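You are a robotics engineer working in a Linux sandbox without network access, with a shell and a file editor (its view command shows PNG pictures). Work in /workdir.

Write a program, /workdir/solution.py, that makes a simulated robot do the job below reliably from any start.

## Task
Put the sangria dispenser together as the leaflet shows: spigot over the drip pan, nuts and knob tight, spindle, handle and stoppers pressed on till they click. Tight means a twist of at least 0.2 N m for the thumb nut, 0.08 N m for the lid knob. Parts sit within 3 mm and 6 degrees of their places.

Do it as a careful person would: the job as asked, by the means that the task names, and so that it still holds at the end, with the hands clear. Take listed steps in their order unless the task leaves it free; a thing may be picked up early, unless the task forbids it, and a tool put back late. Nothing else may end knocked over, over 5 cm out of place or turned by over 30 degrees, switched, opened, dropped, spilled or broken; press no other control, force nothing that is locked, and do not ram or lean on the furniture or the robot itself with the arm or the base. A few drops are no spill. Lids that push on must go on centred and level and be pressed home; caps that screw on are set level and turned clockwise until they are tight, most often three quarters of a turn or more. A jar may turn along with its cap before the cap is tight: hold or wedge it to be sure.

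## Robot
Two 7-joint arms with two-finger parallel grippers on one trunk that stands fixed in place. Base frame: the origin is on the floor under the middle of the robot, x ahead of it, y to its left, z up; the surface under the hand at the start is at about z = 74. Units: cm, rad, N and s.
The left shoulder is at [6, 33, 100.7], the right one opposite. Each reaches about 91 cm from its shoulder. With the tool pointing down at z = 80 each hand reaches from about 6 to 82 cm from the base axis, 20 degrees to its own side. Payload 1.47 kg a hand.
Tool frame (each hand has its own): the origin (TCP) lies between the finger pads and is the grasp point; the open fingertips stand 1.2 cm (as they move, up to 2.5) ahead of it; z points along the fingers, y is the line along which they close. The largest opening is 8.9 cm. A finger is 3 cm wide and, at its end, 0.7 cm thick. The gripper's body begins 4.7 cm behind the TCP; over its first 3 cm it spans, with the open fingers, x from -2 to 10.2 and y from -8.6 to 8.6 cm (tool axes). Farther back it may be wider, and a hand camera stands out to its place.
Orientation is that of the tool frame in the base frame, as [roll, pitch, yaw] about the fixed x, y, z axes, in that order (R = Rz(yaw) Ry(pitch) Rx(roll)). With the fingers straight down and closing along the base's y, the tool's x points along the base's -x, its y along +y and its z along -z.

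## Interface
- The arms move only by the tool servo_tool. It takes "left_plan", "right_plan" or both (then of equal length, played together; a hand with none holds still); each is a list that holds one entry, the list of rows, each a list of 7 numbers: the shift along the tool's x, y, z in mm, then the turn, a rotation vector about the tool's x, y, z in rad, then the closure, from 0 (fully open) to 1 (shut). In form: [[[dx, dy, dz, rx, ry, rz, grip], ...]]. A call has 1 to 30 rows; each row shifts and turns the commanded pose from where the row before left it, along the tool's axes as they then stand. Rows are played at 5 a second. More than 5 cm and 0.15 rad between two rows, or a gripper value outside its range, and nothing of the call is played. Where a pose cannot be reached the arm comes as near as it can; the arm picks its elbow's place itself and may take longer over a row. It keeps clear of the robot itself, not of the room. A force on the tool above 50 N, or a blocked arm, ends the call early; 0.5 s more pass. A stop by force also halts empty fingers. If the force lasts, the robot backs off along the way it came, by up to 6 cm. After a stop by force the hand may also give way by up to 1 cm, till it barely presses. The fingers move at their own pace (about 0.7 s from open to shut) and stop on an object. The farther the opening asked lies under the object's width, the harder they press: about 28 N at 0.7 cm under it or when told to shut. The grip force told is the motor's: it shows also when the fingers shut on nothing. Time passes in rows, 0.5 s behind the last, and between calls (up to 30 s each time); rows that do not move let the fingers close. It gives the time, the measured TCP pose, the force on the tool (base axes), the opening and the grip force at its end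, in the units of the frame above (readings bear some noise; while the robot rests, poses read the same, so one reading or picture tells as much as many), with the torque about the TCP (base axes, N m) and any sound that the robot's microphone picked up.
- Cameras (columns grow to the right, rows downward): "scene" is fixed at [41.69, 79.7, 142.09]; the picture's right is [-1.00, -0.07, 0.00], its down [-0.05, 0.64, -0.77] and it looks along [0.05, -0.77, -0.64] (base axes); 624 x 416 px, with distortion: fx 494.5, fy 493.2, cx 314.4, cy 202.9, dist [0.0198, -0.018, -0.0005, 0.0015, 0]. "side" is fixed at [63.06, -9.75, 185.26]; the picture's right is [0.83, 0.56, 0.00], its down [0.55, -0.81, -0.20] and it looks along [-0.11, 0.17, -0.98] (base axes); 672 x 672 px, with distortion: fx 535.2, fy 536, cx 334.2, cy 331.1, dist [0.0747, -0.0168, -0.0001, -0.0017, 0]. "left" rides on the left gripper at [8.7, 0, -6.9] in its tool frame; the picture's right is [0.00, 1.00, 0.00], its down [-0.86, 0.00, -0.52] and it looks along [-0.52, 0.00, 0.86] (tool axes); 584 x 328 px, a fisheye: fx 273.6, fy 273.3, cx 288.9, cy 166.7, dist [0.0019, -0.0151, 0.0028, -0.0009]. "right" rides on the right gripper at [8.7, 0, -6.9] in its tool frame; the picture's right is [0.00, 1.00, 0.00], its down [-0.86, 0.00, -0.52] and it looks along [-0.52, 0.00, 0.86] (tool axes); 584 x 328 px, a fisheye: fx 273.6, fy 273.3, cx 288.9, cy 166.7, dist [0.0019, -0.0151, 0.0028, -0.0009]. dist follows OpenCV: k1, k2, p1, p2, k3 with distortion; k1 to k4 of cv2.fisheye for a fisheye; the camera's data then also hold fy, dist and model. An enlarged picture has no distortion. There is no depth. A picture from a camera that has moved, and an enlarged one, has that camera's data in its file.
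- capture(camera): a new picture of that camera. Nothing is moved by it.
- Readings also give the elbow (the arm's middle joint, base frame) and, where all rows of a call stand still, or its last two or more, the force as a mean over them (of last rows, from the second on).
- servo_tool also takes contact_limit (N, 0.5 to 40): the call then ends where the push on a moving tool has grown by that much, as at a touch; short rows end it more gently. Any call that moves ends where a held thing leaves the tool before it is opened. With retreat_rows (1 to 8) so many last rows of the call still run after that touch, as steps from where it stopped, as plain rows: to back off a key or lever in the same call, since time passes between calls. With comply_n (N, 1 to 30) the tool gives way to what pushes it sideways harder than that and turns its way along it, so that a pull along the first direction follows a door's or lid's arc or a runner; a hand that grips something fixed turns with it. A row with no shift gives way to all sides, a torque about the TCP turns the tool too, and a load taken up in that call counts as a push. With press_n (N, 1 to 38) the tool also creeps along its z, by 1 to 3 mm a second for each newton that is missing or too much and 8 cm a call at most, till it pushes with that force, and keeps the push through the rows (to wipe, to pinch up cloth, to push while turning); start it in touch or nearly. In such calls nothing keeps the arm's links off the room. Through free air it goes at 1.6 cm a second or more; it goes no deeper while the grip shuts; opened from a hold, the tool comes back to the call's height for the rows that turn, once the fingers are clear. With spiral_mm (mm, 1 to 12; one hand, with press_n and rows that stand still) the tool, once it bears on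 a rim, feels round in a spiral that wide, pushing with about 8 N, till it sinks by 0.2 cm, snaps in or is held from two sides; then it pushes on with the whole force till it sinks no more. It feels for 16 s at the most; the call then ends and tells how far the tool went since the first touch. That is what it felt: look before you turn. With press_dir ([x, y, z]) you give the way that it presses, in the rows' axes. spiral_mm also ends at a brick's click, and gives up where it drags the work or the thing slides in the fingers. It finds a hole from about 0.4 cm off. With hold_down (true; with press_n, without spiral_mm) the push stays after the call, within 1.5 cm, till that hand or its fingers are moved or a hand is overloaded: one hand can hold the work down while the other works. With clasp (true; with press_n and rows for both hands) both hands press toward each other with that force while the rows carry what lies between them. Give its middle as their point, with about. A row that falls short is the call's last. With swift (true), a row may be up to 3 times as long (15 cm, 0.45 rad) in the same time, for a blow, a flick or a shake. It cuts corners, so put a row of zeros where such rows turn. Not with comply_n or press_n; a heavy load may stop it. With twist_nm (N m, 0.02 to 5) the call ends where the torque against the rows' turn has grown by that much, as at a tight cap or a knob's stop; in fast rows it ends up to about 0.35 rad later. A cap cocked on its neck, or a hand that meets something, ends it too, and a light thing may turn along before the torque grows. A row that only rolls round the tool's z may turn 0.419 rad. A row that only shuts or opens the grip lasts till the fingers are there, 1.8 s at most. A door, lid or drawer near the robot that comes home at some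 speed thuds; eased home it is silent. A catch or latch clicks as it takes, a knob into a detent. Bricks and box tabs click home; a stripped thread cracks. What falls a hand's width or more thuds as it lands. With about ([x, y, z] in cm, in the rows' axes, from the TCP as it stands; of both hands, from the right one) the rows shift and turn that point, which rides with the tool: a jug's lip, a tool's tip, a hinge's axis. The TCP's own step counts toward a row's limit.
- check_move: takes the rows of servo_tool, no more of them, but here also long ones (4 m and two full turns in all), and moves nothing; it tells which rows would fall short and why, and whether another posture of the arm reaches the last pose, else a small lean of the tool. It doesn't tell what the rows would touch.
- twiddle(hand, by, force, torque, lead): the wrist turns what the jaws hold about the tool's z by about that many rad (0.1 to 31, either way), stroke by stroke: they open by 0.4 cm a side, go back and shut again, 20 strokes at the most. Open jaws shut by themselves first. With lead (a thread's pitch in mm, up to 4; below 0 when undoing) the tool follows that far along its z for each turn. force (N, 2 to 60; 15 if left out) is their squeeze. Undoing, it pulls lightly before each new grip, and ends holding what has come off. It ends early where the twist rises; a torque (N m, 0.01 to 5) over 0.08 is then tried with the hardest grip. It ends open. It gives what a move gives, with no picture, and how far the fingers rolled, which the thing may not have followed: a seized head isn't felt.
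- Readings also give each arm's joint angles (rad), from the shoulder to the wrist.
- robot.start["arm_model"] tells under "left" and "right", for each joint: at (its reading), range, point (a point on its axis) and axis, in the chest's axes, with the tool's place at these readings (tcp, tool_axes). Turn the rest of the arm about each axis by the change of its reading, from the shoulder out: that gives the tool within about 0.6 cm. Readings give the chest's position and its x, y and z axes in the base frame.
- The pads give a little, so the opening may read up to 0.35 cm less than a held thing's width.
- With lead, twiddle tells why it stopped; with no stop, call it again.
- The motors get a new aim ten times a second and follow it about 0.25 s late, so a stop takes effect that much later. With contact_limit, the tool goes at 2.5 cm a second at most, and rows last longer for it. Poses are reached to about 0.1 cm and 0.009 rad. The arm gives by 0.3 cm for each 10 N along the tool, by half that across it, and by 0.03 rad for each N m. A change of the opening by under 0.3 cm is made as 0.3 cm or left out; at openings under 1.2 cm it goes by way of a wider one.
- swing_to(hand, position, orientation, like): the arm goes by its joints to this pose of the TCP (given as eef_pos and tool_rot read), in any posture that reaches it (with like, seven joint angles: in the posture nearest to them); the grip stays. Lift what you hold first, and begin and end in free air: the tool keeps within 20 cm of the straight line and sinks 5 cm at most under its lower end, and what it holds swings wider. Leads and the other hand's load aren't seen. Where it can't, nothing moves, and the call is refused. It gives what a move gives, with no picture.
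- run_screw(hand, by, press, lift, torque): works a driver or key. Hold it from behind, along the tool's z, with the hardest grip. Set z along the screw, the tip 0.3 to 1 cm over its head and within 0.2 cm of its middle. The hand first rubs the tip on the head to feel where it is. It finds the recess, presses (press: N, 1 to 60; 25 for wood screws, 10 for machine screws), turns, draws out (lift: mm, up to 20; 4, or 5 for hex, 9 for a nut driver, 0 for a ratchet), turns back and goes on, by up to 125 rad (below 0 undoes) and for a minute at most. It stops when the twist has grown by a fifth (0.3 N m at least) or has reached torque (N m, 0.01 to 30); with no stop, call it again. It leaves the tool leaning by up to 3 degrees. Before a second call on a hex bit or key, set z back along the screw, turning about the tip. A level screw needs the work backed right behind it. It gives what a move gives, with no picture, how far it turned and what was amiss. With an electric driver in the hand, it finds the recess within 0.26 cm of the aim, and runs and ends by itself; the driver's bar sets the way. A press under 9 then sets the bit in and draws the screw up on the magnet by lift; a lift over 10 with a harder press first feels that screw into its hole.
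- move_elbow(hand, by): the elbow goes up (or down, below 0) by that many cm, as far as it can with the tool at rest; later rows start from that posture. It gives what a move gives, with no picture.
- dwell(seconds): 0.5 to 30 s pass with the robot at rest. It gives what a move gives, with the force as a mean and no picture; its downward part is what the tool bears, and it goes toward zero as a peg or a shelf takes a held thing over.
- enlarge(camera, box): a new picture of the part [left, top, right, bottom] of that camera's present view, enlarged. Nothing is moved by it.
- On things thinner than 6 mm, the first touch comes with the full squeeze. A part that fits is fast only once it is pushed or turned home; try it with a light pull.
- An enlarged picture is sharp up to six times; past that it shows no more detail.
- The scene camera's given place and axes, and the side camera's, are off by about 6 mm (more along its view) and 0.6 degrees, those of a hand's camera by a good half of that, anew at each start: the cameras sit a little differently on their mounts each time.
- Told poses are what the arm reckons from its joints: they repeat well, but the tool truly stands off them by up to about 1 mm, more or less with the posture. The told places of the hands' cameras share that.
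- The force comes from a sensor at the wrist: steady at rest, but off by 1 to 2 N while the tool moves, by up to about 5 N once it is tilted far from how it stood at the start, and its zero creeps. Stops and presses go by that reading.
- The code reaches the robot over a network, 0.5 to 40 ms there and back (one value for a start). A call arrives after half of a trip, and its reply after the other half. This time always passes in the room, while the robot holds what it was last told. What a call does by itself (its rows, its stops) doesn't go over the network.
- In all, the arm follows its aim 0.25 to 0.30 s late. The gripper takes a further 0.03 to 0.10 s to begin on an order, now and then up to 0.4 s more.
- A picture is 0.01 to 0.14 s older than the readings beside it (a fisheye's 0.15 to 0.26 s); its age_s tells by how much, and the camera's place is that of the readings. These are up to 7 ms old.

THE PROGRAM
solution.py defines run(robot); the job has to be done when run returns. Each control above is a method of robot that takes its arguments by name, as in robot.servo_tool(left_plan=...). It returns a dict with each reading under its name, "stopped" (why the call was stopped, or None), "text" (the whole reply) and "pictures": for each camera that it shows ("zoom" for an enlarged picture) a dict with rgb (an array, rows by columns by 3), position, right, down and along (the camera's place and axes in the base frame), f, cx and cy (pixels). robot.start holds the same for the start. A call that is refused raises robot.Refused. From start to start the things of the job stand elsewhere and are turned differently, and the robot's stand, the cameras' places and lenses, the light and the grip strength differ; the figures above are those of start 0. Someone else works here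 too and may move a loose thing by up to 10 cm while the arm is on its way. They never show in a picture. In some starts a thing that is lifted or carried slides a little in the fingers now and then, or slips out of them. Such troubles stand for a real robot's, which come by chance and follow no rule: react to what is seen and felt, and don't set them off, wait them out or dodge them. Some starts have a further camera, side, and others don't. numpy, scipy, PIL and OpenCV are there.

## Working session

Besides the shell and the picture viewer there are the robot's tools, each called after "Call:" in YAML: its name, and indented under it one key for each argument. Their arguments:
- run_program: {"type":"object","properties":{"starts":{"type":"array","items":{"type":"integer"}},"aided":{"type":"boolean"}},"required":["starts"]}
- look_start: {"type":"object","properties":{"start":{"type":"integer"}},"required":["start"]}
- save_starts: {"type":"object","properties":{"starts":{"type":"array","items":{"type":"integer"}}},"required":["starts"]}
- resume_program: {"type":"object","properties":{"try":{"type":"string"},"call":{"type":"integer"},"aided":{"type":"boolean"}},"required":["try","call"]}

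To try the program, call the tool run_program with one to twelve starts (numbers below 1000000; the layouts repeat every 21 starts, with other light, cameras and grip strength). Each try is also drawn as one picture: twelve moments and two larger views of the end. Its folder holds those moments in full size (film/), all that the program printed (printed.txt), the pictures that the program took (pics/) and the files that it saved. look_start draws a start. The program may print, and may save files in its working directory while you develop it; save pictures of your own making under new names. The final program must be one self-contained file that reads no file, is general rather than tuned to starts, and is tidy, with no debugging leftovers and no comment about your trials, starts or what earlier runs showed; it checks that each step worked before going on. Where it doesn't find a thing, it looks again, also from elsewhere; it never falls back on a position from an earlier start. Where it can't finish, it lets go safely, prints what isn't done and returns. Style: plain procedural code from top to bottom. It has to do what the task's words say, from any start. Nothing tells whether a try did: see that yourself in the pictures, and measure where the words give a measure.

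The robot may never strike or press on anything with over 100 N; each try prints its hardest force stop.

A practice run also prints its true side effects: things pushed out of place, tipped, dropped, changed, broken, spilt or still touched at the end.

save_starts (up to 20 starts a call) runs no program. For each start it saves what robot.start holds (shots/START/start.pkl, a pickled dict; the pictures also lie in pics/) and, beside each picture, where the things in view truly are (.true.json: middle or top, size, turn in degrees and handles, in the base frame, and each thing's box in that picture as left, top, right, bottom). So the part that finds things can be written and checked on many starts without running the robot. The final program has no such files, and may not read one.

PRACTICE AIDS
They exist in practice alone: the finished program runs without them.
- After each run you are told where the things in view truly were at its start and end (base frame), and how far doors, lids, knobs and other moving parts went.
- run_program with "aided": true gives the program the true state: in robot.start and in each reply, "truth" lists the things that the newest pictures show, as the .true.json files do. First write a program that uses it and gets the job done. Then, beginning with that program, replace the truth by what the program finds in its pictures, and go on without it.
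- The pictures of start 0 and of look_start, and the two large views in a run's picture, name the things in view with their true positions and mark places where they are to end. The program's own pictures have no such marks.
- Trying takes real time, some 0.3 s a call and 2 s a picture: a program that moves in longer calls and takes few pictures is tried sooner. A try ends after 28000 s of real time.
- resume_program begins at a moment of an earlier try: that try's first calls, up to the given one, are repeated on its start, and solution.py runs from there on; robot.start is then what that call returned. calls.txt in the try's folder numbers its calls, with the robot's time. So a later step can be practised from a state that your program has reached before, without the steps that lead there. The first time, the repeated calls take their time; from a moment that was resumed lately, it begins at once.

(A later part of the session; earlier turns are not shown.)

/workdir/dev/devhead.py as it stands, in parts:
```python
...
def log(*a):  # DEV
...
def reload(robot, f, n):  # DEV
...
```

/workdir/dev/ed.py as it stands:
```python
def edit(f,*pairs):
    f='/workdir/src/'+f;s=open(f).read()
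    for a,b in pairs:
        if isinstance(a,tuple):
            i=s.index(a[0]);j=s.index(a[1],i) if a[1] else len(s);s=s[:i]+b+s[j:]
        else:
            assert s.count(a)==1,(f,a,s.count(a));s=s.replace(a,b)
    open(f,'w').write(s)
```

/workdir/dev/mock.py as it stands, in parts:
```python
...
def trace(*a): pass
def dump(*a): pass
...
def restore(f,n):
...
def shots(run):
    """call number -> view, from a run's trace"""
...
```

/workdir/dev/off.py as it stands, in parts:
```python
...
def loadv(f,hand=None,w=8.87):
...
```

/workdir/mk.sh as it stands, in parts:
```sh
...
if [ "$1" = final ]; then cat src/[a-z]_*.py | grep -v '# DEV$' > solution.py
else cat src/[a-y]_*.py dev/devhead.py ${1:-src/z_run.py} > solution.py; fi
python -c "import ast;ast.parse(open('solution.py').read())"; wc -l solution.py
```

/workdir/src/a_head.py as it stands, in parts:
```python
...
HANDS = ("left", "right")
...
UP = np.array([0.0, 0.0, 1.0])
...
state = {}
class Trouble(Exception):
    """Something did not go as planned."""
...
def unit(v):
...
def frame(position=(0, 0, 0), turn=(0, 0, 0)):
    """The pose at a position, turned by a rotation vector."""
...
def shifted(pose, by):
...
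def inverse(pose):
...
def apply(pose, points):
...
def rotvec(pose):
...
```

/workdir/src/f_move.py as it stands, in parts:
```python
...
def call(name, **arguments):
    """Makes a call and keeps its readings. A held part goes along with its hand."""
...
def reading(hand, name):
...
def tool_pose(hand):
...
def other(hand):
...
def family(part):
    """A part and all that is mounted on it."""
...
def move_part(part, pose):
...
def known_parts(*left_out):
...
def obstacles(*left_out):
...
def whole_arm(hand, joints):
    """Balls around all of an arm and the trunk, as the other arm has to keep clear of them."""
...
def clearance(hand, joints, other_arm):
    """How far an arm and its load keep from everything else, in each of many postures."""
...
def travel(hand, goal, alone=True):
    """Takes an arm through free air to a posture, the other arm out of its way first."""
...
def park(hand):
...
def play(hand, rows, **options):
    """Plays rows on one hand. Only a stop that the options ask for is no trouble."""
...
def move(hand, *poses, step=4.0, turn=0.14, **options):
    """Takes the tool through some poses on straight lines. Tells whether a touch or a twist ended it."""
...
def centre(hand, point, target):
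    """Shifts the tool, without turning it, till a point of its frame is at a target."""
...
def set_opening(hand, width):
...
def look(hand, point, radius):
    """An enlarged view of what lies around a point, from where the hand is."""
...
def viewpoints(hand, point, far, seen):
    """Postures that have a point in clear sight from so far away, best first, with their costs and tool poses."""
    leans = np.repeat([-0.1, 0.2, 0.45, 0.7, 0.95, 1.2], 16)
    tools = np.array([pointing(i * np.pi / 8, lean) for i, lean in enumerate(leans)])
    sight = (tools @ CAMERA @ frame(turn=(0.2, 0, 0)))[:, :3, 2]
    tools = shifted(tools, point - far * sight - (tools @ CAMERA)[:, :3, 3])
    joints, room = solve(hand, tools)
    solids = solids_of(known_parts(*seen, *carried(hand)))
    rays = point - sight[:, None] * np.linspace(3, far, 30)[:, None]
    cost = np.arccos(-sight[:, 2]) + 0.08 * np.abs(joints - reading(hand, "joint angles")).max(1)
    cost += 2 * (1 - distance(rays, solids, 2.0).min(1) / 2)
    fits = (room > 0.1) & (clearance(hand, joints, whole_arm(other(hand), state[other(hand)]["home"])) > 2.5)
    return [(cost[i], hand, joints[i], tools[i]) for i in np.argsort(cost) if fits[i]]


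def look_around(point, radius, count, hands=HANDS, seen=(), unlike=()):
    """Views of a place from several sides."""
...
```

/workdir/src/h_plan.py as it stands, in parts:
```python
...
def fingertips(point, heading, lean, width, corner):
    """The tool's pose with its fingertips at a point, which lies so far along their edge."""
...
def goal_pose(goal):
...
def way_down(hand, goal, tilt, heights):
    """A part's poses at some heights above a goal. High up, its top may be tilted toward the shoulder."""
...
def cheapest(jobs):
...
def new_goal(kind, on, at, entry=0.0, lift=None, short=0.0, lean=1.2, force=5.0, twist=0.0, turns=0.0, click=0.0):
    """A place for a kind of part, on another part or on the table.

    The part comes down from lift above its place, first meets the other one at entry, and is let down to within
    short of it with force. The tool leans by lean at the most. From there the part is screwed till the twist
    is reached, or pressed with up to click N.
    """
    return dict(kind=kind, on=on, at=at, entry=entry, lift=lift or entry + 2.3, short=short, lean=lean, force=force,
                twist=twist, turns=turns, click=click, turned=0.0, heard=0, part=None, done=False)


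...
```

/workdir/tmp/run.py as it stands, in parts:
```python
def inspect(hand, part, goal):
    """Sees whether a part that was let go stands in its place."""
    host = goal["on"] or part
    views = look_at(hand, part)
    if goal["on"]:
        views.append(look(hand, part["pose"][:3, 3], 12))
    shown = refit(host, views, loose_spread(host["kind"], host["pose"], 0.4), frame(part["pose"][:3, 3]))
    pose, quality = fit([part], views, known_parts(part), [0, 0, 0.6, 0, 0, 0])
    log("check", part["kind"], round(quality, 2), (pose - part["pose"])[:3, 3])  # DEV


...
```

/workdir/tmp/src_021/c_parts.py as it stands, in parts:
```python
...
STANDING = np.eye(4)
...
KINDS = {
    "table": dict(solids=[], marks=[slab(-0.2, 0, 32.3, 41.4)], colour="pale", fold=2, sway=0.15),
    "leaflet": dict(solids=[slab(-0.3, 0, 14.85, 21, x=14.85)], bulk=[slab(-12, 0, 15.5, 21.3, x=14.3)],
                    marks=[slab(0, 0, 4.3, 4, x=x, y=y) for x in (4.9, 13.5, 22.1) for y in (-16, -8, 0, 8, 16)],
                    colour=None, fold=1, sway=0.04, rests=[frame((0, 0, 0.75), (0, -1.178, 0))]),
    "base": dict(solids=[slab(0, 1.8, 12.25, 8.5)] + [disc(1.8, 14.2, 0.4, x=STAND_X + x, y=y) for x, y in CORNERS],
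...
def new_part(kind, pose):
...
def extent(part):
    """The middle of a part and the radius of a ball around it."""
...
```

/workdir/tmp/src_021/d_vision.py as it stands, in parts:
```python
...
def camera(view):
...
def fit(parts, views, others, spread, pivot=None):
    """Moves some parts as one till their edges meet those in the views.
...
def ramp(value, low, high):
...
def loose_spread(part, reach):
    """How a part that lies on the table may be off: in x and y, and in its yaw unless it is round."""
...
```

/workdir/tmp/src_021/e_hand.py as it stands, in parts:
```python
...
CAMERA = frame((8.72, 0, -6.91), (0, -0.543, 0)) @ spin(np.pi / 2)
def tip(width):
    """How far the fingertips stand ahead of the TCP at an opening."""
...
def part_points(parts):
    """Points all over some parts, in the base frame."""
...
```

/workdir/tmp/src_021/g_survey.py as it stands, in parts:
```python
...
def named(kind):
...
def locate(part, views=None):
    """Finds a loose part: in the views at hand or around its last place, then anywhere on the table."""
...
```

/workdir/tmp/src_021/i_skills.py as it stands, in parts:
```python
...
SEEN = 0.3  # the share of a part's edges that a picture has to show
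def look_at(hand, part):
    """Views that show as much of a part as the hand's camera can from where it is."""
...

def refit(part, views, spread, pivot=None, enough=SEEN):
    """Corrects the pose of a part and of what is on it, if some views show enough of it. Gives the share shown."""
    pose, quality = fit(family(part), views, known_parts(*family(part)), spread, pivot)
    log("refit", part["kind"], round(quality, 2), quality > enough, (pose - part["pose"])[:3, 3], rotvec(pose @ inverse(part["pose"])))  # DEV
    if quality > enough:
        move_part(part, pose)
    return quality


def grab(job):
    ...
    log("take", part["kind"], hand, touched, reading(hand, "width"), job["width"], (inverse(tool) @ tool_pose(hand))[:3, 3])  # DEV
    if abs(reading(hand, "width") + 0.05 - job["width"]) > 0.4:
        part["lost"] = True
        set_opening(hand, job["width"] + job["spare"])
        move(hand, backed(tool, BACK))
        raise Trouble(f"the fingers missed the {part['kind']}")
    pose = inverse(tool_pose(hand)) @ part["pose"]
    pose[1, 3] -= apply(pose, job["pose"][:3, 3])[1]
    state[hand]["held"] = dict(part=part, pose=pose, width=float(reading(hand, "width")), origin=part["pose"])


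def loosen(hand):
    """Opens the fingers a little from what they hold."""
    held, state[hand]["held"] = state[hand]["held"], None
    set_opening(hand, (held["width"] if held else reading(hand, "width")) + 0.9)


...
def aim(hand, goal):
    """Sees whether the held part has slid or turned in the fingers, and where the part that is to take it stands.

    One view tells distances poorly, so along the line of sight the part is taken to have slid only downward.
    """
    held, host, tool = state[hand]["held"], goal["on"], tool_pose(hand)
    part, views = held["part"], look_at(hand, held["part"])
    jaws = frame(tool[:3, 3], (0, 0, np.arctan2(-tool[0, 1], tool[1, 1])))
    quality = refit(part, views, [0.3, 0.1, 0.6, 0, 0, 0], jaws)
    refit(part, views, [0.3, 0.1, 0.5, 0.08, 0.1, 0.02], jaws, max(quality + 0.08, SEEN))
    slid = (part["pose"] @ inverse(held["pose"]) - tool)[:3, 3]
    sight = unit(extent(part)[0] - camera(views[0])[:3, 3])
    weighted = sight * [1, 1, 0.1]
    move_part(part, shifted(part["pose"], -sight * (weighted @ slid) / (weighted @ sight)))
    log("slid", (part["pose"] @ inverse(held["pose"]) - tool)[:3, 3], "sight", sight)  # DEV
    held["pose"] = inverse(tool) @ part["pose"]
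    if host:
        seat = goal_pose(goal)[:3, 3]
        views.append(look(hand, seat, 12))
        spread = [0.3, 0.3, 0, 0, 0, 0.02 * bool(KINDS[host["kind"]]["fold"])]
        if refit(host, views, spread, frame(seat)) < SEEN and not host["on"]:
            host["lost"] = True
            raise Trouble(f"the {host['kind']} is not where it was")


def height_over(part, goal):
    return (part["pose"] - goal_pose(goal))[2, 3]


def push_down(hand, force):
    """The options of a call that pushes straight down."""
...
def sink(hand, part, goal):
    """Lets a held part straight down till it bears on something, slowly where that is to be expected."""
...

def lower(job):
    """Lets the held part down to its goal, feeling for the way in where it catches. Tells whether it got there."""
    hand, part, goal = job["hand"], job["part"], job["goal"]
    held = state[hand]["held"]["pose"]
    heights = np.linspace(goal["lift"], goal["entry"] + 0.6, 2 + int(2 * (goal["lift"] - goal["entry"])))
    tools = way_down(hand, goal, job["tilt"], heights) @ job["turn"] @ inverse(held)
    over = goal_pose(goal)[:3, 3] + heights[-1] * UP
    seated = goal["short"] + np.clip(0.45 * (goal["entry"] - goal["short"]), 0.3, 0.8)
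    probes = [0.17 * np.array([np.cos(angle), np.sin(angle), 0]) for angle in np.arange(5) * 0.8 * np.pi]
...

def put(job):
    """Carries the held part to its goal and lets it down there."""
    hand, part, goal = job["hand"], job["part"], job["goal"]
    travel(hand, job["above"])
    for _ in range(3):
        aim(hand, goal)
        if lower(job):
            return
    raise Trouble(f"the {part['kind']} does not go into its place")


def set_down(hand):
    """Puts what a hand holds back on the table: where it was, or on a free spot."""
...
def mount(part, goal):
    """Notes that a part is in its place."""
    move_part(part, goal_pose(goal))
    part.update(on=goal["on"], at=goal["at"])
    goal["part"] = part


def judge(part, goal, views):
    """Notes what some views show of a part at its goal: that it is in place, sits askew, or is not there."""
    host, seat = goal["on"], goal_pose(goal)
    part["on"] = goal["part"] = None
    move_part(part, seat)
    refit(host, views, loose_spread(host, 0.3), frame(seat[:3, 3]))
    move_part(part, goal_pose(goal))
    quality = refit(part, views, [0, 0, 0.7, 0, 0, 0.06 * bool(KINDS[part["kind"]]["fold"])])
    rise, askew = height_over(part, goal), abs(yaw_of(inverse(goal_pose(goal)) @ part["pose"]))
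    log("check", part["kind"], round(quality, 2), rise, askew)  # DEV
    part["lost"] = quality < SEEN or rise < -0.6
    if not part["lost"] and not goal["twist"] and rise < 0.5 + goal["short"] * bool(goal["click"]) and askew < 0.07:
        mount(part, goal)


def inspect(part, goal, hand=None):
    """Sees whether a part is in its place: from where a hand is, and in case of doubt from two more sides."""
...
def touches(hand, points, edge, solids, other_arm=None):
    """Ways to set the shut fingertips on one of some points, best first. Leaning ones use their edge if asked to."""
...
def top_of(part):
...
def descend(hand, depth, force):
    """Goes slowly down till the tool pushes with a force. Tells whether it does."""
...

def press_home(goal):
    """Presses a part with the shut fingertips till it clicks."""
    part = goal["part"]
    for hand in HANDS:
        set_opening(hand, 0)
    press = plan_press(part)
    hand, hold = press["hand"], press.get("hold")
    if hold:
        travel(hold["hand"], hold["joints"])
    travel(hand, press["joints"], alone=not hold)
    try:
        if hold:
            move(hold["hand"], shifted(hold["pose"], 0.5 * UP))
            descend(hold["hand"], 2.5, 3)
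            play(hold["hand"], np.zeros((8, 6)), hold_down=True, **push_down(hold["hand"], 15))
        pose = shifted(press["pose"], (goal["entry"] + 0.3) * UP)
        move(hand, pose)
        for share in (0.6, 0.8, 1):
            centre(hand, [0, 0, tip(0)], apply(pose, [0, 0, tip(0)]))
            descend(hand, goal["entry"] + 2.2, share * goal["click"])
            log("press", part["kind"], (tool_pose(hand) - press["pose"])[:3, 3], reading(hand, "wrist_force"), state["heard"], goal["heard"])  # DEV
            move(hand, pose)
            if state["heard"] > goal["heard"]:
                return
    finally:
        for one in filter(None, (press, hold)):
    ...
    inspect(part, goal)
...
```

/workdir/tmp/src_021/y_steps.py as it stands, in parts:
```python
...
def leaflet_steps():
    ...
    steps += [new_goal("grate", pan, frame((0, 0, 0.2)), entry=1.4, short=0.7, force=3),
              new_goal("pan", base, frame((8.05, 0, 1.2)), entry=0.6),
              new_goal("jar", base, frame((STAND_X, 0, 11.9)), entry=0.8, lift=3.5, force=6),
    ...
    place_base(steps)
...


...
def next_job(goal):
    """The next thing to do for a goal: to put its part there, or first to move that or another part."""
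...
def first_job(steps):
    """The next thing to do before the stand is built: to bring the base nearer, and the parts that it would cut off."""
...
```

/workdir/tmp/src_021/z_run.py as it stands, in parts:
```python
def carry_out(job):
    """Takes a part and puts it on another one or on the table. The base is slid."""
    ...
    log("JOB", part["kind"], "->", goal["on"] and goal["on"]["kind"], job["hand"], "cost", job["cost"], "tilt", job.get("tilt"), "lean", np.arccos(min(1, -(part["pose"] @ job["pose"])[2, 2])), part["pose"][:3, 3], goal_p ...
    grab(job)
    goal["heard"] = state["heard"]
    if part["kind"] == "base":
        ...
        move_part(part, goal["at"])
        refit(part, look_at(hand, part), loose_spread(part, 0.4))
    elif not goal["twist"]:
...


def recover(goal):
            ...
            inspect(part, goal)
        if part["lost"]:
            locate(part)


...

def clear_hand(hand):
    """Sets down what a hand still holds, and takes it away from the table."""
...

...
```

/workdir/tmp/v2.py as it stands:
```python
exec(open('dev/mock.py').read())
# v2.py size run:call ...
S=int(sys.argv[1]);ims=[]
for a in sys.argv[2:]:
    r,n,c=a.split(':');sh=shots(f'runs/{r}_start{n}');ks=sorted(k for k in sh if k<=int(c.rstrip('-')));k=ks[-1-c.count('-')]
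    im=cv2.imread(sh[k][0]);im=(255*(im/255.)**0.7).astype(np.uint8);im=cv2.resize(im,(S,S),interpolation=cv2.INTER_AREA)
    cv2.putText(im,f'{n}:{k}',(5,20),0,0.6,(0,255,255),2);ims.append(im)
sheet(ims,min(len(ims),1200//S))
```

```bash
cd /workdir && export OMP_NUM_THREADS=1 OPENBLAS_NUM_THREADS=1 && python - <<'EOF'
exec(open('dev/ed.py').read())
edit('f_move.py',('''    fits = (room > 0.1) & (clearance(hand, joints, whole_arm(other(hand), state[other(hand)]["home"])) > 2.5)
''','''    cost += 2 * ramp(apply(tools, [0, 0, -24.7])[:, 0], 15, 0)
    fits = (room > 0.1) & (clearance(hand, joints, whole_arm(other(hand), state[other(hand)]["home"])) > 2.5)
'''))
edit('h_plan.py',('''twist=twist, turns=turns, click=click, turned=0.0, heard=0, part=None, done=False)''','''twist=twist, turns=turns, click=click, turned=0.0, heard=0, part=None, done=False, tries=0)'''))
edit('i_skills.py',(("def refit(","    if part[\"lost\"]:\n        raise Trouble(f\"the {part['kind']} is not where"),'''def refit(part, views, spread, pivot=None, enough=SEEN, guess=(0, 0, 0)):
    """Corrects the pose of a part and of what is on it, if some views show enough of it. Gives the share shown."""
    members = [new_part(member["kind"], shifted(member["pose"], guess)) for member in family(part)]
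    pose, quality = fit(members, views, known_parts(*family(part)), spread, pivot)
    log("refit", part["kind"], round(quality, 2), quality > enough, (pose - part["pose"])[:3, 3], rotvec(pose @ inverse(part["pose"])))  # DEV
    if quality > enough:
        move_part(part, pose)
    return quality


def refit_loose(part, views):
    """Corrects the pose of a part on the table. Tells whether the views show it there, and what is on it."""
    quality = refit(part, views, loose_spread(part, 0.3))
    if quality < 0.55:
        quality = max(quality, refit(part, views, loose_spread(part, 0.7), enough=max(quality + 0.05, 0.45)))
    return quality > SEEN and all(refit(member, views, loose_spread(member, 0.1)) > SEEN for member in family(part)[1:])


def refit_host(goal, views):
    """Corrects the pose of the part that is to take another one. Flat views correct it only across their sight."""
    host, seat = goal["on"], goal_pose(goal)[:3, 3]
    sight = min((unit(seat - camera(view)[:3, 3]) for view in views), key=lambda way: way[2])
    spread = [0.3, 0.3, 0, 0, 0, 0.03 * bool(KINDS[host["kind"]]["fold"])] if sight[2] < -0.5 else [0, 0.15, 0, 0, 0, 0]
    if refit(host, views, spread, frame(seat, (0, 0, np.arctan2(sight[1], sight[0])))) < SEEN and not host["on"]:
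        host["lost"] = True
        raise Trouble(f"the {host['kind']} is not where it was")


def study(hand, goal):
    """Looks at a narrow place from two sides, as it may not show well behind the part that goes there."""
    radius = extent(new_part(goal["kind"], STANDING))[1] + 2
    views = look_around(goal_pose(goal)[:3, 3] + goal["entry"] * UP, radius, 2, [hand], family(goal["on"]))
    if views:
        refit_host(goal, views)


def grab(job):
    """Looks at a loose part once more and grips it."""
    hand, part = job["hand"], job["part"]
    set_opening(hand, job["width"] + job["spare"])
    travel(hand, job["joints"])
    part["lost"] = not refit_loose(part, look_at(hand, part))
'''),
('''width=float(reading(hand, "width")), origin=part["pose"])''','''width=float(reading(hand, "width")), origin=part["pose"],
                               slack=0.9 if job["spare"] > 1 else 0.35)'''),
('''(held["width"] if held else reading(hand, "width")) + 0.9)''','''held["width"] + held["slack"] if held else reading(hand, "width") + 0.9)'''),
('''    held, host, tool = state[hand]["held"], goal["on"], tool_pose(hand)
''','''    held, tool = state[hand]["held"], tool_pose(hand)
'''),
('''    quality = refit(part, views, [0.3, 0.1, 0.6, 0, 0, 0], jaws)
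    refit(part, views, [0.3, 0.1, 0.5, 0.08, 0.1, 0.02], jaws, max(quality + 0.08, SEEN))
''','''    height, enough = part["pose"][2, 3], SEEN
    for slide in np.arange(0, max(extent(part)[1], 1), 1.0)[:4]:
        guess = (height - slide - part["pose"][2, 3]) * UP
        enough = max(enough, refit(part, views, [0.3, 0.1, 0.6, 0, 0, 0], jaws, enough, guess) + 0.06)
    refit(part, views, [0.3, 0.1, 0.5, 0.08, 0.1, 0.02], jaws, enough + 0.02)
'''),
(('''    if host:
        seat = goal_pose(goal)[:3, 3]
''',"def height_over"),'''    if goal["on"]:
        refit_host(goal, views + [look(hand, goal_pose(goal)[:3, 3], 12)])


'''),
(("def lower(job)","def put(job)"),'''def probes(hand, point):
    """Level offsets at which to feel for a narrow way in, most of them along the camera's line of sight."""
    sight = unit(point - (tool_pose(hand) @ CAMERA)[:3, 3])
    steps = sorted(((i, j) for i in range(-3, 4) for j in range(-2, 3)), key=lambda at: np.hypot(at[0] * (0.45 - 0.5 * sight[2]), at[1]))
    ahead = unit(sight * [1, 1, 0])
    return [0.16 * (i * ahead + j * np.cross(UP, ahead)) for i, j in steps[1:11]]


def feel_way(hand, part, goal, over):
    """Sinks the held part from over its goal, and feels for the way on where it catches. Tells whether it got there."""
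    origin, resting = state[hand]["held"]["pose"][:3, 3], reading(hand, "wrist_force")
    seated = goal["short"] + np.clip(0.45 * (goal["entry"] - goal["short"]), 0.3, 0.8)
    offsets, spirals, height = probes(hand, over), 2, np.inf
    centre(hand, origin, over)
    for _ in range(11):
        sink(hand, part, goal)
        last, height = height, height_over(part, goal)
        if height < seated or not goal["on"]:
            return True
        if height < goal["entry"] - 1:
            if height < 2.5 and last - height < 0.1:
                return True
            move(hand, shifted(tool_pose(hand), np.clip((reading(hand, "wrist_force") - resting) * [0.04, 0.04, 0], -0.12, 0.12)))
        elif goal["force"] >= 5 and spirals:
            spirals -= 1
            play(hand, np.zeros((3, 6)), spiral_mm=4, **push_down(hand, 8))
        elif goal["force"] < 5 and offsets:
            centre(hand, origin, apply(tool_pose(hand), origin) + 0.3 * UP)
            centre(hand, origin, over + offsets.pop(0))
        else:
            break
    return False


def lower(job):
    """Lets the held part down to its goal, or else takes it up again. Tells whether it got there."""
    hand, part, goal = job["hand"], job["part"], job["goal"]
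    heights = np.linspace(goal["lift"], goal["entry"] + 0.6, 2 + int(2 * (goal["lift"] - goal["entry"])))
    tools = way_down(hand, goal, job["tilt"], heights) @ job["turn"] @ inverse(state[hand]["held"]["pose"])
    move(hand, tools[0])
    touched = move(hand, *tools[1:], contact_limit=goal["force"])
    if not goal["on"] if touched else feel_way(hand, part, goal, goal_pose(goal)[:3, 3] + heights[-1] * UP):
        return True
    rise = max(goal["entry"] + 0.6 - height_over(part, goal), 0)
    move(hand, shifted(tool_pose(hand), rise * UP), *tools[heights > height_over(part, goal) + rise][::-3], tools[0], step=1)
    return False


'''),
(("    host, seat = goal[\"on\"], goal_pose(goal)\n    part[\"on\"]","    move_part(part, goal_pose(goal))\n    quality"),'''    part["on"] = goal["part"] = None
    move_part(part, goal_pose(goal))
    refit_host(goal, views)
'''),
('''    if not part["lost"] and not goal["twist"] and rise < 0.5 + goal["short"] * bool(goal["click"]) and askew < 0.07:
''','''    proud = min(0.3 * goal["entry"], 0.5) + goal["short"] * bool(goal["click"])
    if not part["lost"] and not goal["twist"] and rise < proud and askew < 0.07:
'''),
('''def press_home(goal):''','''def rub_in(part, goal, reach):
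    """Rubs a part that has not dropped into its recess to and fro under the shut fingertips."""
    for hand in HANDS:
        set_opening(hand, 0)
    top = top_of(family(part)[-1])[2] - height_over(part, goal) + goal["entry"]
    point = np.r_[apply(goal_pose(goal), [0.8, 0, 0])[:2], top]
    touch = cheapest(one for hand in HANDS for one in touches(hand, [point], True, obstacles(*family(part))))
    if not touch:
        raise Trouble(f"the {part['kind']} is out of reach")
    hand = touch["hand"]
    travel(hand, touch["joints"])
    move(hand, shifted(touch["pose"], 0.6 * UP))
    descend(hand, goal["entry"] + 1.2, 3)
    tool = tool_pose(hand)
    for axis in (goal_pose(goal)[:3, 0] * 0.5, goal_pose(goal)[:3, 1] * reach) * 2:
        for side in (1, -1, 0):
            shift = ((tool - tool_pose(hand))[:3, 3] + side * axis) * [1, 1, 0]
            move(hand, shifted(tool_pose(hand), shift), step=0.1, **push_down(hand, 4))
            log("rub", (tool_pose(hand) - touch["pose"])[:3, 3], reading(hand, "wrist_force"))  # DEV
    move(hand, shifted(touch["pose"], 4 * UP))


def press_home(goal):'''))
edit('y_steps.py',('''frame((8.05, 0, 1.2)), entry=0.6),''','''frame((8.05, 0, 1.2)), entry=0.6, short=0.6, force=4),'''))
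edit('z_run.py',('''    grab(job)
''','''    if goal["force"] < 4:
        study(hand, goal)
    grab(job)
'''),
(('''        refit(part, look_at(hand, part), loose''','def clear_hand'),'''        refit_loose(part, look_at(hand, part))
    elif not goal["twist"]:
        inspect(part, goal, hand)
        if goal["part"] is None:
            raise Trouble(f"the {part['kind']} is not seen in its place")
        inspect_load(part, hand)


def inspect_load(host, hand=None):
    """Sees whether what lies loosely in a part is still in its place, and else takes up that step again."""
    for goal in state["steps"]:
        if goal["on"] is host and goal["done"] and not goal["twist"]:
            inspect(goal["part"], goal, hand)
            goal["done"] = goal["part"] is not None


def at_goal(part, goal):
    """Whether a part was last known to be at a goal, in its place or not."""
    return goal["on"] and part["kind"] == goal["kind"] and np.linalg.norm((part["pose"] - goal_pose(goal))[:2, 3]) < 1.5


def recover(goal):
    """Frees the hands after trouble, and finds the parts that are no longer where they were."""
    for hand in HANDS:
        if state[hand]["held"]:
            set_down(hand)
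    for part in state["parts"]:
        if at_goal(part, goal) and part["on"] is None:
            if part["kind"] == "pan" or part["kind"] == "grate" and goal["on"]["on"]:
                rub_in(part, goal, 0.5 if part["kind"] == "pan" else 1.3)
            inspect(part, goal)
            if part["on"]:
                inspect_load(part)
        if part["lost"]:
            locate(part)
            inspect_load(part)


def advance(goal):
    """Does the next thing that a step needs: presses its part home, brings that part, or makes way for it."""
    if goal["part"] is not None:
        if goal["click"]:
            press_home(goal)
        goal["done"] = True
        return
    job = next_job(goal) if goal["on"] else first_job(state["steps"])
    if job:
        carry_out(job)
    else:
        mount(named("base")[0], goal)


def next_step():
    return next((goal for goal in state["steps"] if not goal["done"]), None)


def assemble():
    """Takes the steps in their order. After trouble a step is tried again, a few times."""
    while goal := next_step():
        if not goal["tries"]:  # DEV
            dump(f"s{[one is goal for one in state['steps']].index(True)}")  # DEV
            log("STEP", [one is goal for one in state["steps"]].index(True), goal["kind"], "cpu", round(_time.process_time()), _time.strftime("%H:%M:%S"))  # DEV
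        goal["tries"] += 1
        try:
            recover(goal)
            advance(next_step())
        except Trouble as trouble:
            log("TROUBLE", trouble)  # DEV
            dump(f"t{state['ncall']}")  # DEV
            goal["tries"] += 4
            if goal["tries"] > 40:
                raise
        if goal["tries"] > 45:
            raise Trouble(f"the {goal['kind']} cannot be brought to its place")


'''))
EOF
./mk.sh; cat dev/e6.py; grep -n "STEP\|JOB\|check pan" runs/021_start23/log.txt | sed -n '/STEP 10/,/STEP 13/p' | cut -c1-100; cat runs/021_start23/calls.txt | sed -n '740,746p' | cut -c1-120
```

```text
1990 solution.py


PLAN = {3: [1, 2, 3, 4, 5, 6, 7], 12: [1, 2, 3, 4, 5, 12, 13, 14], 8: [1, 2, 3, 4, 5, 12, 13, 14], 18: [0, 10, 11, 19], 10: [10, 11, 15, 16, 17, 18], 0: [15, 16, 17, 18, 19, 20]}
def which(robot):
    return min(range(20), key=lambda n: np.linalg.norm(np.subtract(_pickle.load(open(f"/workdir/shots/{n}/start.pkl", "rb"))["left_eef_pos"], robot.start["left_eef_pos"])))
def assemble():
    for i in PLAN[which(state["robot"])]:
        goal = state["steps"][i]
        dump(f"s{i}")
        log("STEP", i, goal["kind"], "cpu", round(_time.process_time()), _time.strftime("%H:%M:%S"))
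        try:
            do_step(goal)
        except Exception as e:
            log(_tb.format_exc()); print(i, str(e)[:80])
            recover()
189:939/590 STEP 10 grate cpu 109 11:26:28
190:939/590 JOB grate -> None right cost 4.475 tilt 0.000 lean 0.750 [80.231  0.781 74.   ] [53.401 
199:975/612 JOB grate -> pan left cost 0.934 tilt 0.000 lean 0.000 [53.425 22.779 74.   ] [63.911 30
214:1026/651 STEP 11 pan cpu 114 11:28:52
215:1026/651 JOB pan -> base left cost 1.291 tilt 0.000 lean 0.250 [64.152 30.852 74.   ] [46.269 -4
221:1082/692 JOB pan -> base left cost 1.292 tilt 0.000 lean 0.250 [63.5   31.083 74.   ] [46.269 -4
230:1110/720 JOB pan -> base left cost 1.293 tilt 0.000 lean 0.250 [63.313 31.186 74.   ] [46.269 -4
242:1163/744 check pan 0.580 0.301 0.054
243:1163/744 STEP 12 jar cpu 125 11:33:30
244:1163/744 JOB jar -> base left cost 0.692 tilt 0.000 lean 0.000 [78.275 21.163 74.   ] [58.055 -4
255:1199/775 STEP 13 spindle cpu 129 11:35:03
740 1160.9 s servo_tool
741 1162.1 s servo_tool
742 1163.1 s dwell
743 1163.1 s enlarge
744 1163.1 s enlarge
745 1165.4 s servo_tool
746 1166.3 s swing_to
```

```bash
cd /workdir && export OMP_NUM_THREADS=1 OPENBLAS_NUM_THREADS=1 && python - <<'EOF'
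exec(open('dev/ed.py').read())
edit('i_skills.py',('''    for slide in np.arange(0, max(extent(part)[1], 1), 1.0)[:4]:
''','''    depth = part_points(family(part))[:, 2].max() - apply(tool, [0, 0, tip(held["width"])])[2]
    for slide in np.arange(0, np.clip(depth - 0.3, 0.5, 3.5)):
'''),
('''            centre(hand, origin, apply(tool_pose(hand), origin) + 0.3 * UP)
''','''            move(hand, shifted(tool_pose(hand), 0.4 * UP))
'''),
('''    touched = move(hand, *tools[1:], contact_limit=goal["force"])
    if not goal["on"] if touched else feel_way(hand, part, goal, goal_pose(goal)[:3, 3] + heights[-1] * UP):
        return True
''','''    touched = move(hand, *tools[1:], contact_limit=goal["force"])
    if touched and not goal["on"]:
        return True
    if not touched and feel_way(hand, part, goal, goal_pose(goal)[:3, 3] + heights[-1] * UP):
        return True
'''))
edit('z_run.py',(('''        if at_goal(part, goal) and part["on"] is None:
''','''        if part["lost"]:
            locate'''),'''        if at_goal(part, goal) and part["on"] is None:
            if part["lost"]:
                inspect(part, goal)
            in_base = part["kind"] == "pan" or part["kind"] == "grate" and goal["on"]["on"]
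            if in_base and not part["lost"] and part["on"] is None:
                rub_in(part, goal, 0.5 if part["kind"] == "pan" else 1.3)
                inspect(part, goal)
            if part["on"]:
                inspect_load(part)
'''),
('''            advance(next_step())
''','''            if next_step() is goal:
                advance(goal)
'''))
EOF
cat > tmp/a1.py <<'EOF'
exec(open('dev/mock.py').read())
VERBOSE=True
run='runs/021_start21';sh=shots(run)
restore(run+'/t163.pkl',21);hand=[h for h in HANDS if state[h]['held']][0]
tr={int(l.split()[0]):l for l in open(run+'/trace.txt')}
import re
for c in [int(l.split()[0].split('/')[1]) for l in open(run+'/log.txt') if ' slid ' in l and 240<int(l.split('/')[0])<320]:
    restore(run+'/t163.pkl',21);e,t=[eval(x) for x in re.findall(r'\[[^\]]*\]',tr[c])[1:3]]
    state['read'][hand+'_eef_pos']=e;state['read'][hand+'_tool_rot']=t;held=state[hand]['held']
    move_part(held['part'],tool_pose(hand)@held['pose'])
    look_at=lambda h,p:[loadv(*sh[c])]
    print('call',c);aim(hand,dict(on=None))
EOF
python tmp/a1.py | cut -c1-110 | head -30
```

```text
call 132
refit leg 0.65 True [-0.031  0.137 -0.327] [ 0. -0. -0.]
refit leg 0.83 True [-0.012  0.042 -1.627] [ 0.  0. -0.]
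refit leg 0.83 False [-0.001  0.006 -0.012] [ 0.  0. -0.]
refit leg 0.83 False [-0.003  0.014 -0.031] [ 0.  0. -0.]
refit leg 0.85 False [-0.012  0.002  0.037] [0.005 0.004 0.   ]
slid [ 0.056 -0.19  -1.423] sight [-0.15   0.564 -0.812]
call 150
refit leg 0.64 True [-0.045  0.176 -0.212] [-0.  0.  0.]
refit leg 0.81 True [-0.019  0.044 -1.738] [ 0.  0. -0.]
refit leg 0.81 False [-0.001  0.004 -0.005] [ 0.  0. -0.]
refit leg 0.8 False [-0.006  0.021 -0.093] [ 0.  0. -0.]
refit leg 0.86 False [-0.007  0.002  0.051] [0.01  0.004 0.001]
slid [ 0.045 -0.185 -1.363] sight [-0.151  0.562 -0.814]
call 167
refit leg 0.61 True [-0.106 -0.003 -0.135] [-0. -0.  0.]
refit leg 0.83 True [-0.061 -0.003 -1.788] [-0.  0. -0.]
refit leg 0.83 False [-0.004  0.    -0.005] [-0.  0. -0.]
refit leg 0.83 False [-0.007  0.    -0.008] [-0.  0. -0.]
refit leg 0.83 False [-0.012 -0.008 -0.021] [-0.002 -0.002 -0.   ]
slid [ 0.197 -0.008 -1.419] sight [-0.585  0.004 -0.811]
call 172
refit leg 0.65 True [-0.122  0.052 -0.448] [0. 0. 0.]
refit leg 0.83 True [-0.052  0.001 -1.483] [-0.  0. -0.]
refit leg 0.83 False [-0.003  0.    -0.004] [-0.  0. -0.]
refit leg 0.83 False [-0.007  0.    -0.008] [-0.  0. -0.]
refit leg 0.83 False [-0.006 -0.007  0.016] [-0.002  0.004 -0.   ]
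slid [ 0.197  0.047 -1.416] sight [-0.585  0.009 -0.811]
call 177
refit leg 0.64 True [-0.138  0.042  0.046] [ 0. -0. -0.]
```

```bash
cd /workdir && export OMP_NUM_THREADS=1 OPENBLAS_NUM_THREADS=1 && python - <<'EOF'
exec(open('dev/ed.py').read())
edit('i_skills.py',('''    weighted = sight * [1, 1, 0.1]
    move_part(part, shifted(part["pose"], -sight * (weighted @ slid) / (weighted @ sight)))
''','''    weighted = sight * [1, 1, 0.02]
    move_part(part, shifted(part["pose"], -sight * (weighted @ slid) / (weighted @ sight + 0.05)))
'''))
EOF
python tmp/a1.py | grep slid | head -4
cat > dev/e7.py <<'EOF'


def run(robot):
    reload(robot, "/workdir/runs/021_start23/s12.pkl", 23)
    state["ncall"] = 744
    for goal in state["steps"]: goal.setdefault("tries", 0)
    goal = state["steps"][11]
    pan = goal["part"]
    goal.update(part=None, done=False); pan["on"] = None
    move_part(pan, shifted(pan["pose"], 0.3 * UP))
    for g in state["steps"][15:]: g["done"] = True
    try:
        assemble()
    except Exception:
        log(_tb.format_exc())
    for hand in HANDS: park(hand)
EOF
cat src/z_run.py dev/e7.py > tmp/run.py; ./mk.sh tmp/run.py
```

```text
slid [ 0.009 -0.015 -1.675] sight [-0.15   0.564 -0.812]
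slid [-0.002 -0.011 -1.616] sight [-0.151  0.562 -0.814]
slid [ 0.019 -0.007 -1.665] sight [-0.585  0.004 -0.811]
slid [ 0.019  0.05  -1.663] sight [-0.585  0.009 -0.811]
2013 solution.py
```

Call:
resume_program:
  try: "021_start23"
  call: 744

```text
start 23: the program ran to its end; ended at 1922 s after 601 calls; force stops 0; side effects: none; picture: runs/022_start23/film.png
truly, at the start (base frame, cm): dispenser base middle [62.8, -4.2, 81.1], turned -90.0 degrees; wooden leg middle [55.3, 34.3, 78.7], turned -43.0 degrees; wooden leg middle [72.4, 32.4, 78.7], turned 68.0 degrees; wooden leg middle [42.5, 27.5, 78.7], turned 90.0 degrees; wooden leg middle [55.6, 28.3, 78.7], turned 99.0 degrees; wooden shelf middle [53.5, 15.6, 74.7], turned -89.0 degrees; drip pan middle [45.7, -16.6, 74.8], turned 88.0 degrees; drip grate middle [80.2, 0.7, 74.8], turned 77.0 degrees; dispenser jar middle [75.6, 20.2, 82.0], turned -71.0 degrees; ice tube middle [55.4, -18.7, 80.1], turned 160.0 degrees; fruit basket middle [54.4, -34.7, 80.1], turned 67.0 degrees; wooden lid middle [89.8, -27.4, 75.5], turned 12.0 degrees; thumb nut middle [45.0, -25.4, 74.7], turned -104.0 degrees; thumb nut middle [65.2, -22.4, 74.7], turned -144.0 degrees; thumb nut middle [75.8, -19.6, 74.7], turned -162.0 degrees; thumb nut middle [44.0, -35.0, 74.7], turned 112.0 degrees
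truly, at the end (base frame, cm): dispenser base middle [54.3, -4.5, 81.1], turned -90.0 degrees; wooden leg middle [51.5, -11.2, 80.5], turned -89.0 degrees; wooden leg middle [51.6, 2.1, 80.5], turned -38.0 degrees; wooden leg middle [64.7, -11.2, 80.5], turned 44.0 degrees; wooden leg middle [64.8, 2.0, 80.5], turned 144.0 degrees; wooden shelf middle [58.0, -4.5, 86.0], turned -90.0 degrees; drip pan middle [46.3, -4.4, 76.1], turned 90.0 degrees; drip grate middle [46.4, -4.4, 76.5], turned 90.0 degrees; dispenser jar middle [55.3, -4.5, 93.9], turned -90.0 degrees; ice tube middle [55.4, -18.7, 80.1], turned 160.0 degrees; fruit basket middle [54.4, -34.7, 80.1], turned 67.0 degrees; wooden lid middle [89.8, -27.4, 75.5], turned 12.0 degrees; thumb nut middle [64.7, 2.0, 87.4], turned -66.0 degrees; thumb nut middle [64.6, -11.2, 87.4], turned -151.0 degrees; thumb nut middle [51.5, 2.1, 87.4], turned -157.0 degrees; thumb nut middle [51.4, -11.1, 87.4], turned 164.0 degrees
```

```bash
cd /workdir; sed -E 's/([0-9]\.[0-9]{2})[0-9]/\1/g; s/ +/ /g' runs/022_start23/log.txt | awk '$2=="sink"||$2=="rub"{sub(/\] \[.*/,"]");$1="";$2="";if($3!~/\[/)$3="";printf "%s",$0;s=1;next}{if(s)print "";s=0;print}' | cut -c1-330 | head -90
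```

```text
1166/744 STEP 11 pan cpu 2 12:47:04
  [-0.17 0.03 -1.52]  [ 0.15 -0.05 -1.53]  [ 0.14 -0.01 -1.52]  [ 0.17 -0.29 -1.51]  [ 0.00 0.19 -1.52]  [ 0.01 0.18 -1.54]  [-0.15 0.17 -1.52]  [ 0.23 -0.07 -1.55]  [ 0.16 -0.03 -1.50]  [ 0.17 -0.29 -1.51]  [-0.06 0.15 -1.50]  [-0.04 0.13 -1.52]
1200/769 refit base 0.60 True [-0.01 0.10 0. ] [-0. -0. -0.]
1200/769 refit pan 0.28 False [-0. -0. -1.25] [-0. -0. -0.00]
1200/769 check pan 0.28 0.00 0.00
1229/798 confirm pan [71.74 32.62] 2 [([71.6, 32.6], [0.0, 0.0], 0.6, 0.56), ([71.6, 32.6], [-0.0, -0.0], 0.44, 0.54), ([71.5, 32.5], [-0.0, 0.0], 0.43, 0.55)]
1236/804 refit pan 0.65 True [-0.05 -0.18 0. ] [-0. 0. -0.00]
1236/804 refit grate 0.00 False [ 0. 0. -0.84] [ 0. -0. -0.00]
1236/804 check grate 0.00 0.00 0.00
1248/816 confirm grate [66.76 26.87 ] 2 [([67.3, 26.6], [0.0, -0.0], 0.44, 0.41), ([67.0, 27.7], [-0.0, -0.0], 0.42, 0.4), ([66.9, 28.8], [-0.0, -0.0], 0.39, 0.4)]
1248/816 STEP 10 grate cpu 13 12:51:19
1248/816 JOB grate -> None left cost 5.02 tilt 0.00 lean 0.60 [67.30 26.59 74. ] [51.40 16.65 74. ]
1256/820 refit grate 0.39 True [ 0.40 -0.00 -0. ] [-0. 0. 0.02]
1256/820 refit grate 0.44 False [-0.07 -0.87 0. ] [-0. -0. 0.15]
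1264/824 take grate left False 5.05 4.80 [ 0.03 -0.01 -0.06]
1271/829 refit grate 0.48 True [-0.15 -0.13 0.11] [ 0. -0. 0.]
1271/829 refit grate 0.54 False [ 0.36 -0.25 0.43] [-0.08 -0.16 -0. ]
1271/829 slid [-0.00 -0.05 0.13] sight [-0.94 -0.02 -0.33 ]
   [0.03 0.00 0.15]
1280/837 refit grate 0.54 True [-0.48 0.38 -0. ] [-0. -0. -0.01]
1280/837 refit grate 0.61 True [ 1.16 -0.01 -0. ] [-0. -0. 0.00]
1280/837 JOB grate -> pan left cost 1.03 tilt 0.00 lean 0.00 [52.08 17.02 74. ] [71.52 32.40 74.2 ]
1290/844 refit pan 0.36 True [ 0.56 0.02 -0. ] [-0. 0. -0.01]
1295/848 refit grate 0.68 True [-0.01 -0.01 -0. ] [ 0. -0. 0.00]
1302/851 take grate left False 4.8 4.80 [-0.00 -0.00 0.01]
1308/856 refit grate 0.76 True [-0.10 -0.04 -0.15] [0. 0. 0.]
1308/856 refit grate 0.78 False [-0.01 0.01 0.01] [-0.00 0.00 0.00]
1308/856 slid [-0.18 -0.02 -0.17] sight [ 0.08 -0.65 -0.74]
1308/857 refit pan 0.56 True [ 0.06 -0.23 0. ] [0. 0. 0.01]
   [0.00 0.02 1.26]   [-0.00 0.22 1.23]   [-0.01 -0.23 1.24]   [-0.21 -0.06 1.24]   [ 0.13 -0.02 1.25]   [-0.14 0.10 1.25]   [0.15 0.23 1.25]   [-0.13 -0.17 1.23]   [ 0.27 -0.07 1.24]   [0.00 0.34 1.22]   [ 0.08 -0.31 1.25]
1369/913 refit grate 0.73 True [ 0.08 -0.00 0.07] [-0. 0. 0.]
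1369/913 refit grate 0.75 False [ 0.00 -0.02 -0.03] [-0.01 -0.00 0.00]
1369/913 slid [0.09 0.00 0.16] sight [ 0.09 -0.65 -0.74]
1369/914 refit pan 0.58 True [ 0.24 0.08 -0. ] [ 0. -0. 0.02]
   [-0.00 -0.00 1.39]   [0.03 0.24 1.40]   [ 0.04 -0.17 1.40]   [-0.12 -0.04 1.40]   [0.23 0.00 1.40]   [-0.17 0.14 1.40]   [0.14 0.14 1.39]   [-0.16 -0.15 1.39]   [ 0.21 -0.14 1.40]   [0.03 0.30 1.39]   [ 0.06 -0.28 1.39]
1421/960 refit grate 0.70 True [ 0.00 -0.02 -0.11] [0. 0. 0.]
1421/960 refit grate 0.72 False [-0.00 0.01 0.00] [0.00 0.00 0.00]
1421/960 slid [-0.02 -0.00 -0.13] sight [ 0.10 -0.65 -0.74]
1421/961 refit pan 0.58 True [ 0.30 -0.02 -0. ] [ 0. -0. 0.01]
   [0.02 0.01 1.25]   [0.01 0.12 1.26]   [ 0.01 -0.25 1.27]   [-0.15 -0.05 1.24]   [ 0.16 -0.06 1.26]   [-0.22 0.17 1.27]   [0.19 0.16 1.27]   [-0.03 -0.18 1.26]   [ 0.19 -0.14 1.24]   [-0.01 0.29 1.27]   [ 0.09 -0.26 1.26]
1479/1014 TROUBLE the grate does not go into its place
1484/1018 refit grate 0.78 True [-0.14 -0.11 -0.01] [ 0. -0. 0.]
1484/1018 refit grate 0.79 False [ 0.04 -0.00 0.03] [ 0.00 -0.00 -0.00]
1484/1018 slid [-0.01 -0.14 0.12] sight [-0.66 -0.00 -0.74]
   [0.01 0.01 0.02]
1493/1026 JOB grate -> pan left cost 1.16 tilt 0.00 lean 0.08 [52.08 17.01 74.02] [72.70 32.25 74.2 ]
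1499/1032 refit pan 0.49 True [ 0.47 0.21 -0. ] [ 0. -0. 0.01]
1504/1036 refit grate 0.63 True [ 0.05 0.03 -0. ] [-0. -0. 0.00]
1512/1040 take grate left False 4.8 4.80 [0.03 0.01 0.02]
1519/1045 refit grate 0.76 True [-0.05 -0.07 -0.16] [ 0. -0. -0.]
1519/1045 refit grate 0.77 False [-0.00 0.03 0.02] [ 0.00 -0.00 -0.00]
1519/1045 slid [-0.10 -0.02 -0.07] sight [ 0.12 -0.69 -0.70]
1519/1046 refit pan 0.62 True [-0.00 -0.15 0. ] [ 0. -0. 0.03]
   [ 0.05 -0.04 1.35 ]   [0.05 0.18 1.32 ]   [ 0.1 -0.11 1.35 ]   [-0.1 -0.05 1.36 ]   [0.22 0.03 1.35 ]   [-0.15 0.04 1.35 ]   [0.14 0.21 1.32 ]   [-0.04 -0.16 1.36 ]   [ 0.21 -0.20 1.36 ]   [-0.04 0.35 1.34 ]   [ 0.13 -0.3 1.35 ]
1568/1088 refit grate 0.72 True [ 0.00 -0.02 -0.07] [ 0. -0. -0.]
1568/1088 refit grate 0.72 False [0.00 0.02 0.01] [ 0.00 -0.00 -0. ]
1568/1088 slid [ 0.00 -0.00 -0.06] sight [ 0.16 -0.69 -0.70]
1568/1089 refit pan 0.61 True [ 0.06 0.06 -0. ] [0. 0. 0.00]
   [0.05 0. 0.69]
1578/1097 refit pan 0.67 True [0.16 0.04 0. ] [ 0. -0. 0.00]
1578/1097 refit grate 0.62 True [-0. 0. -0.17] [ 0. 0. -0.00]
1578/1097 check grate 0.62 -0.17 0.00
1578/1097 JOB pan -> None left cost 3.09 tilt 0.00 lean 0.00 [73.40 32.43 74. ] [51.80 17.05 74. ]
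1585/1101 refit pan 0.63 True [ 0.01 0.21 -0. ] [ 0. -0. -0.00]
1585/1101 refit grate 0.69 True [ 0.00 0.00 -0. ] [ 0. 0. -0.00]
1598/1107 take pan left False 3.92 3.85 [ 0.06 -0.03 -0.23]
1604/1112 refit pan 0.59 True [-0.22 0.08 -0.03] [-0. -0. -0.]
1604/1112 refit pan 0.55 False [ 0.10 -0.01 0.03] [-0.01 -0.07 -0.00]
1604/1112 slid [-0.07 0.15 0.12] sight [-0.63 -0.23 -0.73]
   [ 0.18 -0.04 0.16]
1612/1119 refit pan 0.61 True [-0.15 -0.23 -0. ] [ 0. -0. -0.00]
1612/1119 refit grate 0.67 True [-0.02 -0.00 -0. ] [ 0. -0. 0.]
1612/1119 JOB pan -> base left cost 1.27 tilt 0.00 lean 0.25 [51.64 16.82 74. ] [46.23 -4.46 75.2 ]
1616/1123 refit pan 0.62 True [ 0.21 -0.00 -0. ] [-0. 0. -0.00]
1616/1123 refit grate 0.69 True [-0.00 -0.00 -0. ] [0. 0. 0.00]
1629/1129 take pan left False 3.92 3.85 [-0.00 -0.00 -0.30]
1638/1131 TROUBLE the pan slipped out of the fingers
1657/1147 confirm pan [52.24 17.22] 2 [([52.0, 17.4], [0.0, -0.0], 0.51, 0.51), ([52.1, 16.1], [0.0, -0.0], 0.42, 0.44), ([52.1, 17.4], [0.0, 0.0], 0.39, 0.51)]
1664/1153 refit pan 0.54 True [ 0.11 -0.01 0. ] [-0. -0. -0.00]
1664/1153 refit grate 0.45 True [ 0. -0. -0.19] [-0. -0. 0.00]
1664/1153 check grate 0.45 -0.19 0.00
1664/1153 JOB pan -> base left cost 1.27 tilt 0.00 lean 0.25 [52.14 17.36 74. ] [46.23 -4.46 75.2 ]
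1669/1157 refit pan 0.45 True [ 0.00 -0.01 -0. ] [ 0. -0. 0.00]
1669/1157 refit pan 0.45 False [ 0.64 0.01 -0. ] [-0. -0. 0.01]
1669/1157 refit grate 0.43 True [0.13 0.02 0. ] [0. 0. 0.00]
1678/1163 take pan left False 0.28 3.85 [-0.05 0.03 0.06]
1680/1165 TROUBLE the fingers missed the pan
1693/1177 confirm pan [52.03 15.84] 2 [([52.0, 15.7], [0.0, 0.0], 0.66, 0.58), ([52.0, 15.9], [-0.0, -0.0], 0.54, 0.55)]
1699/1183 refit pan 0.59 True [ 0.09 -0.01 -0. ] [ 0. -0. 0.00]
1699/1183 refit grate 0.00 False [ 0. 0. -0.73] [ 0. -0. -0.03]
```

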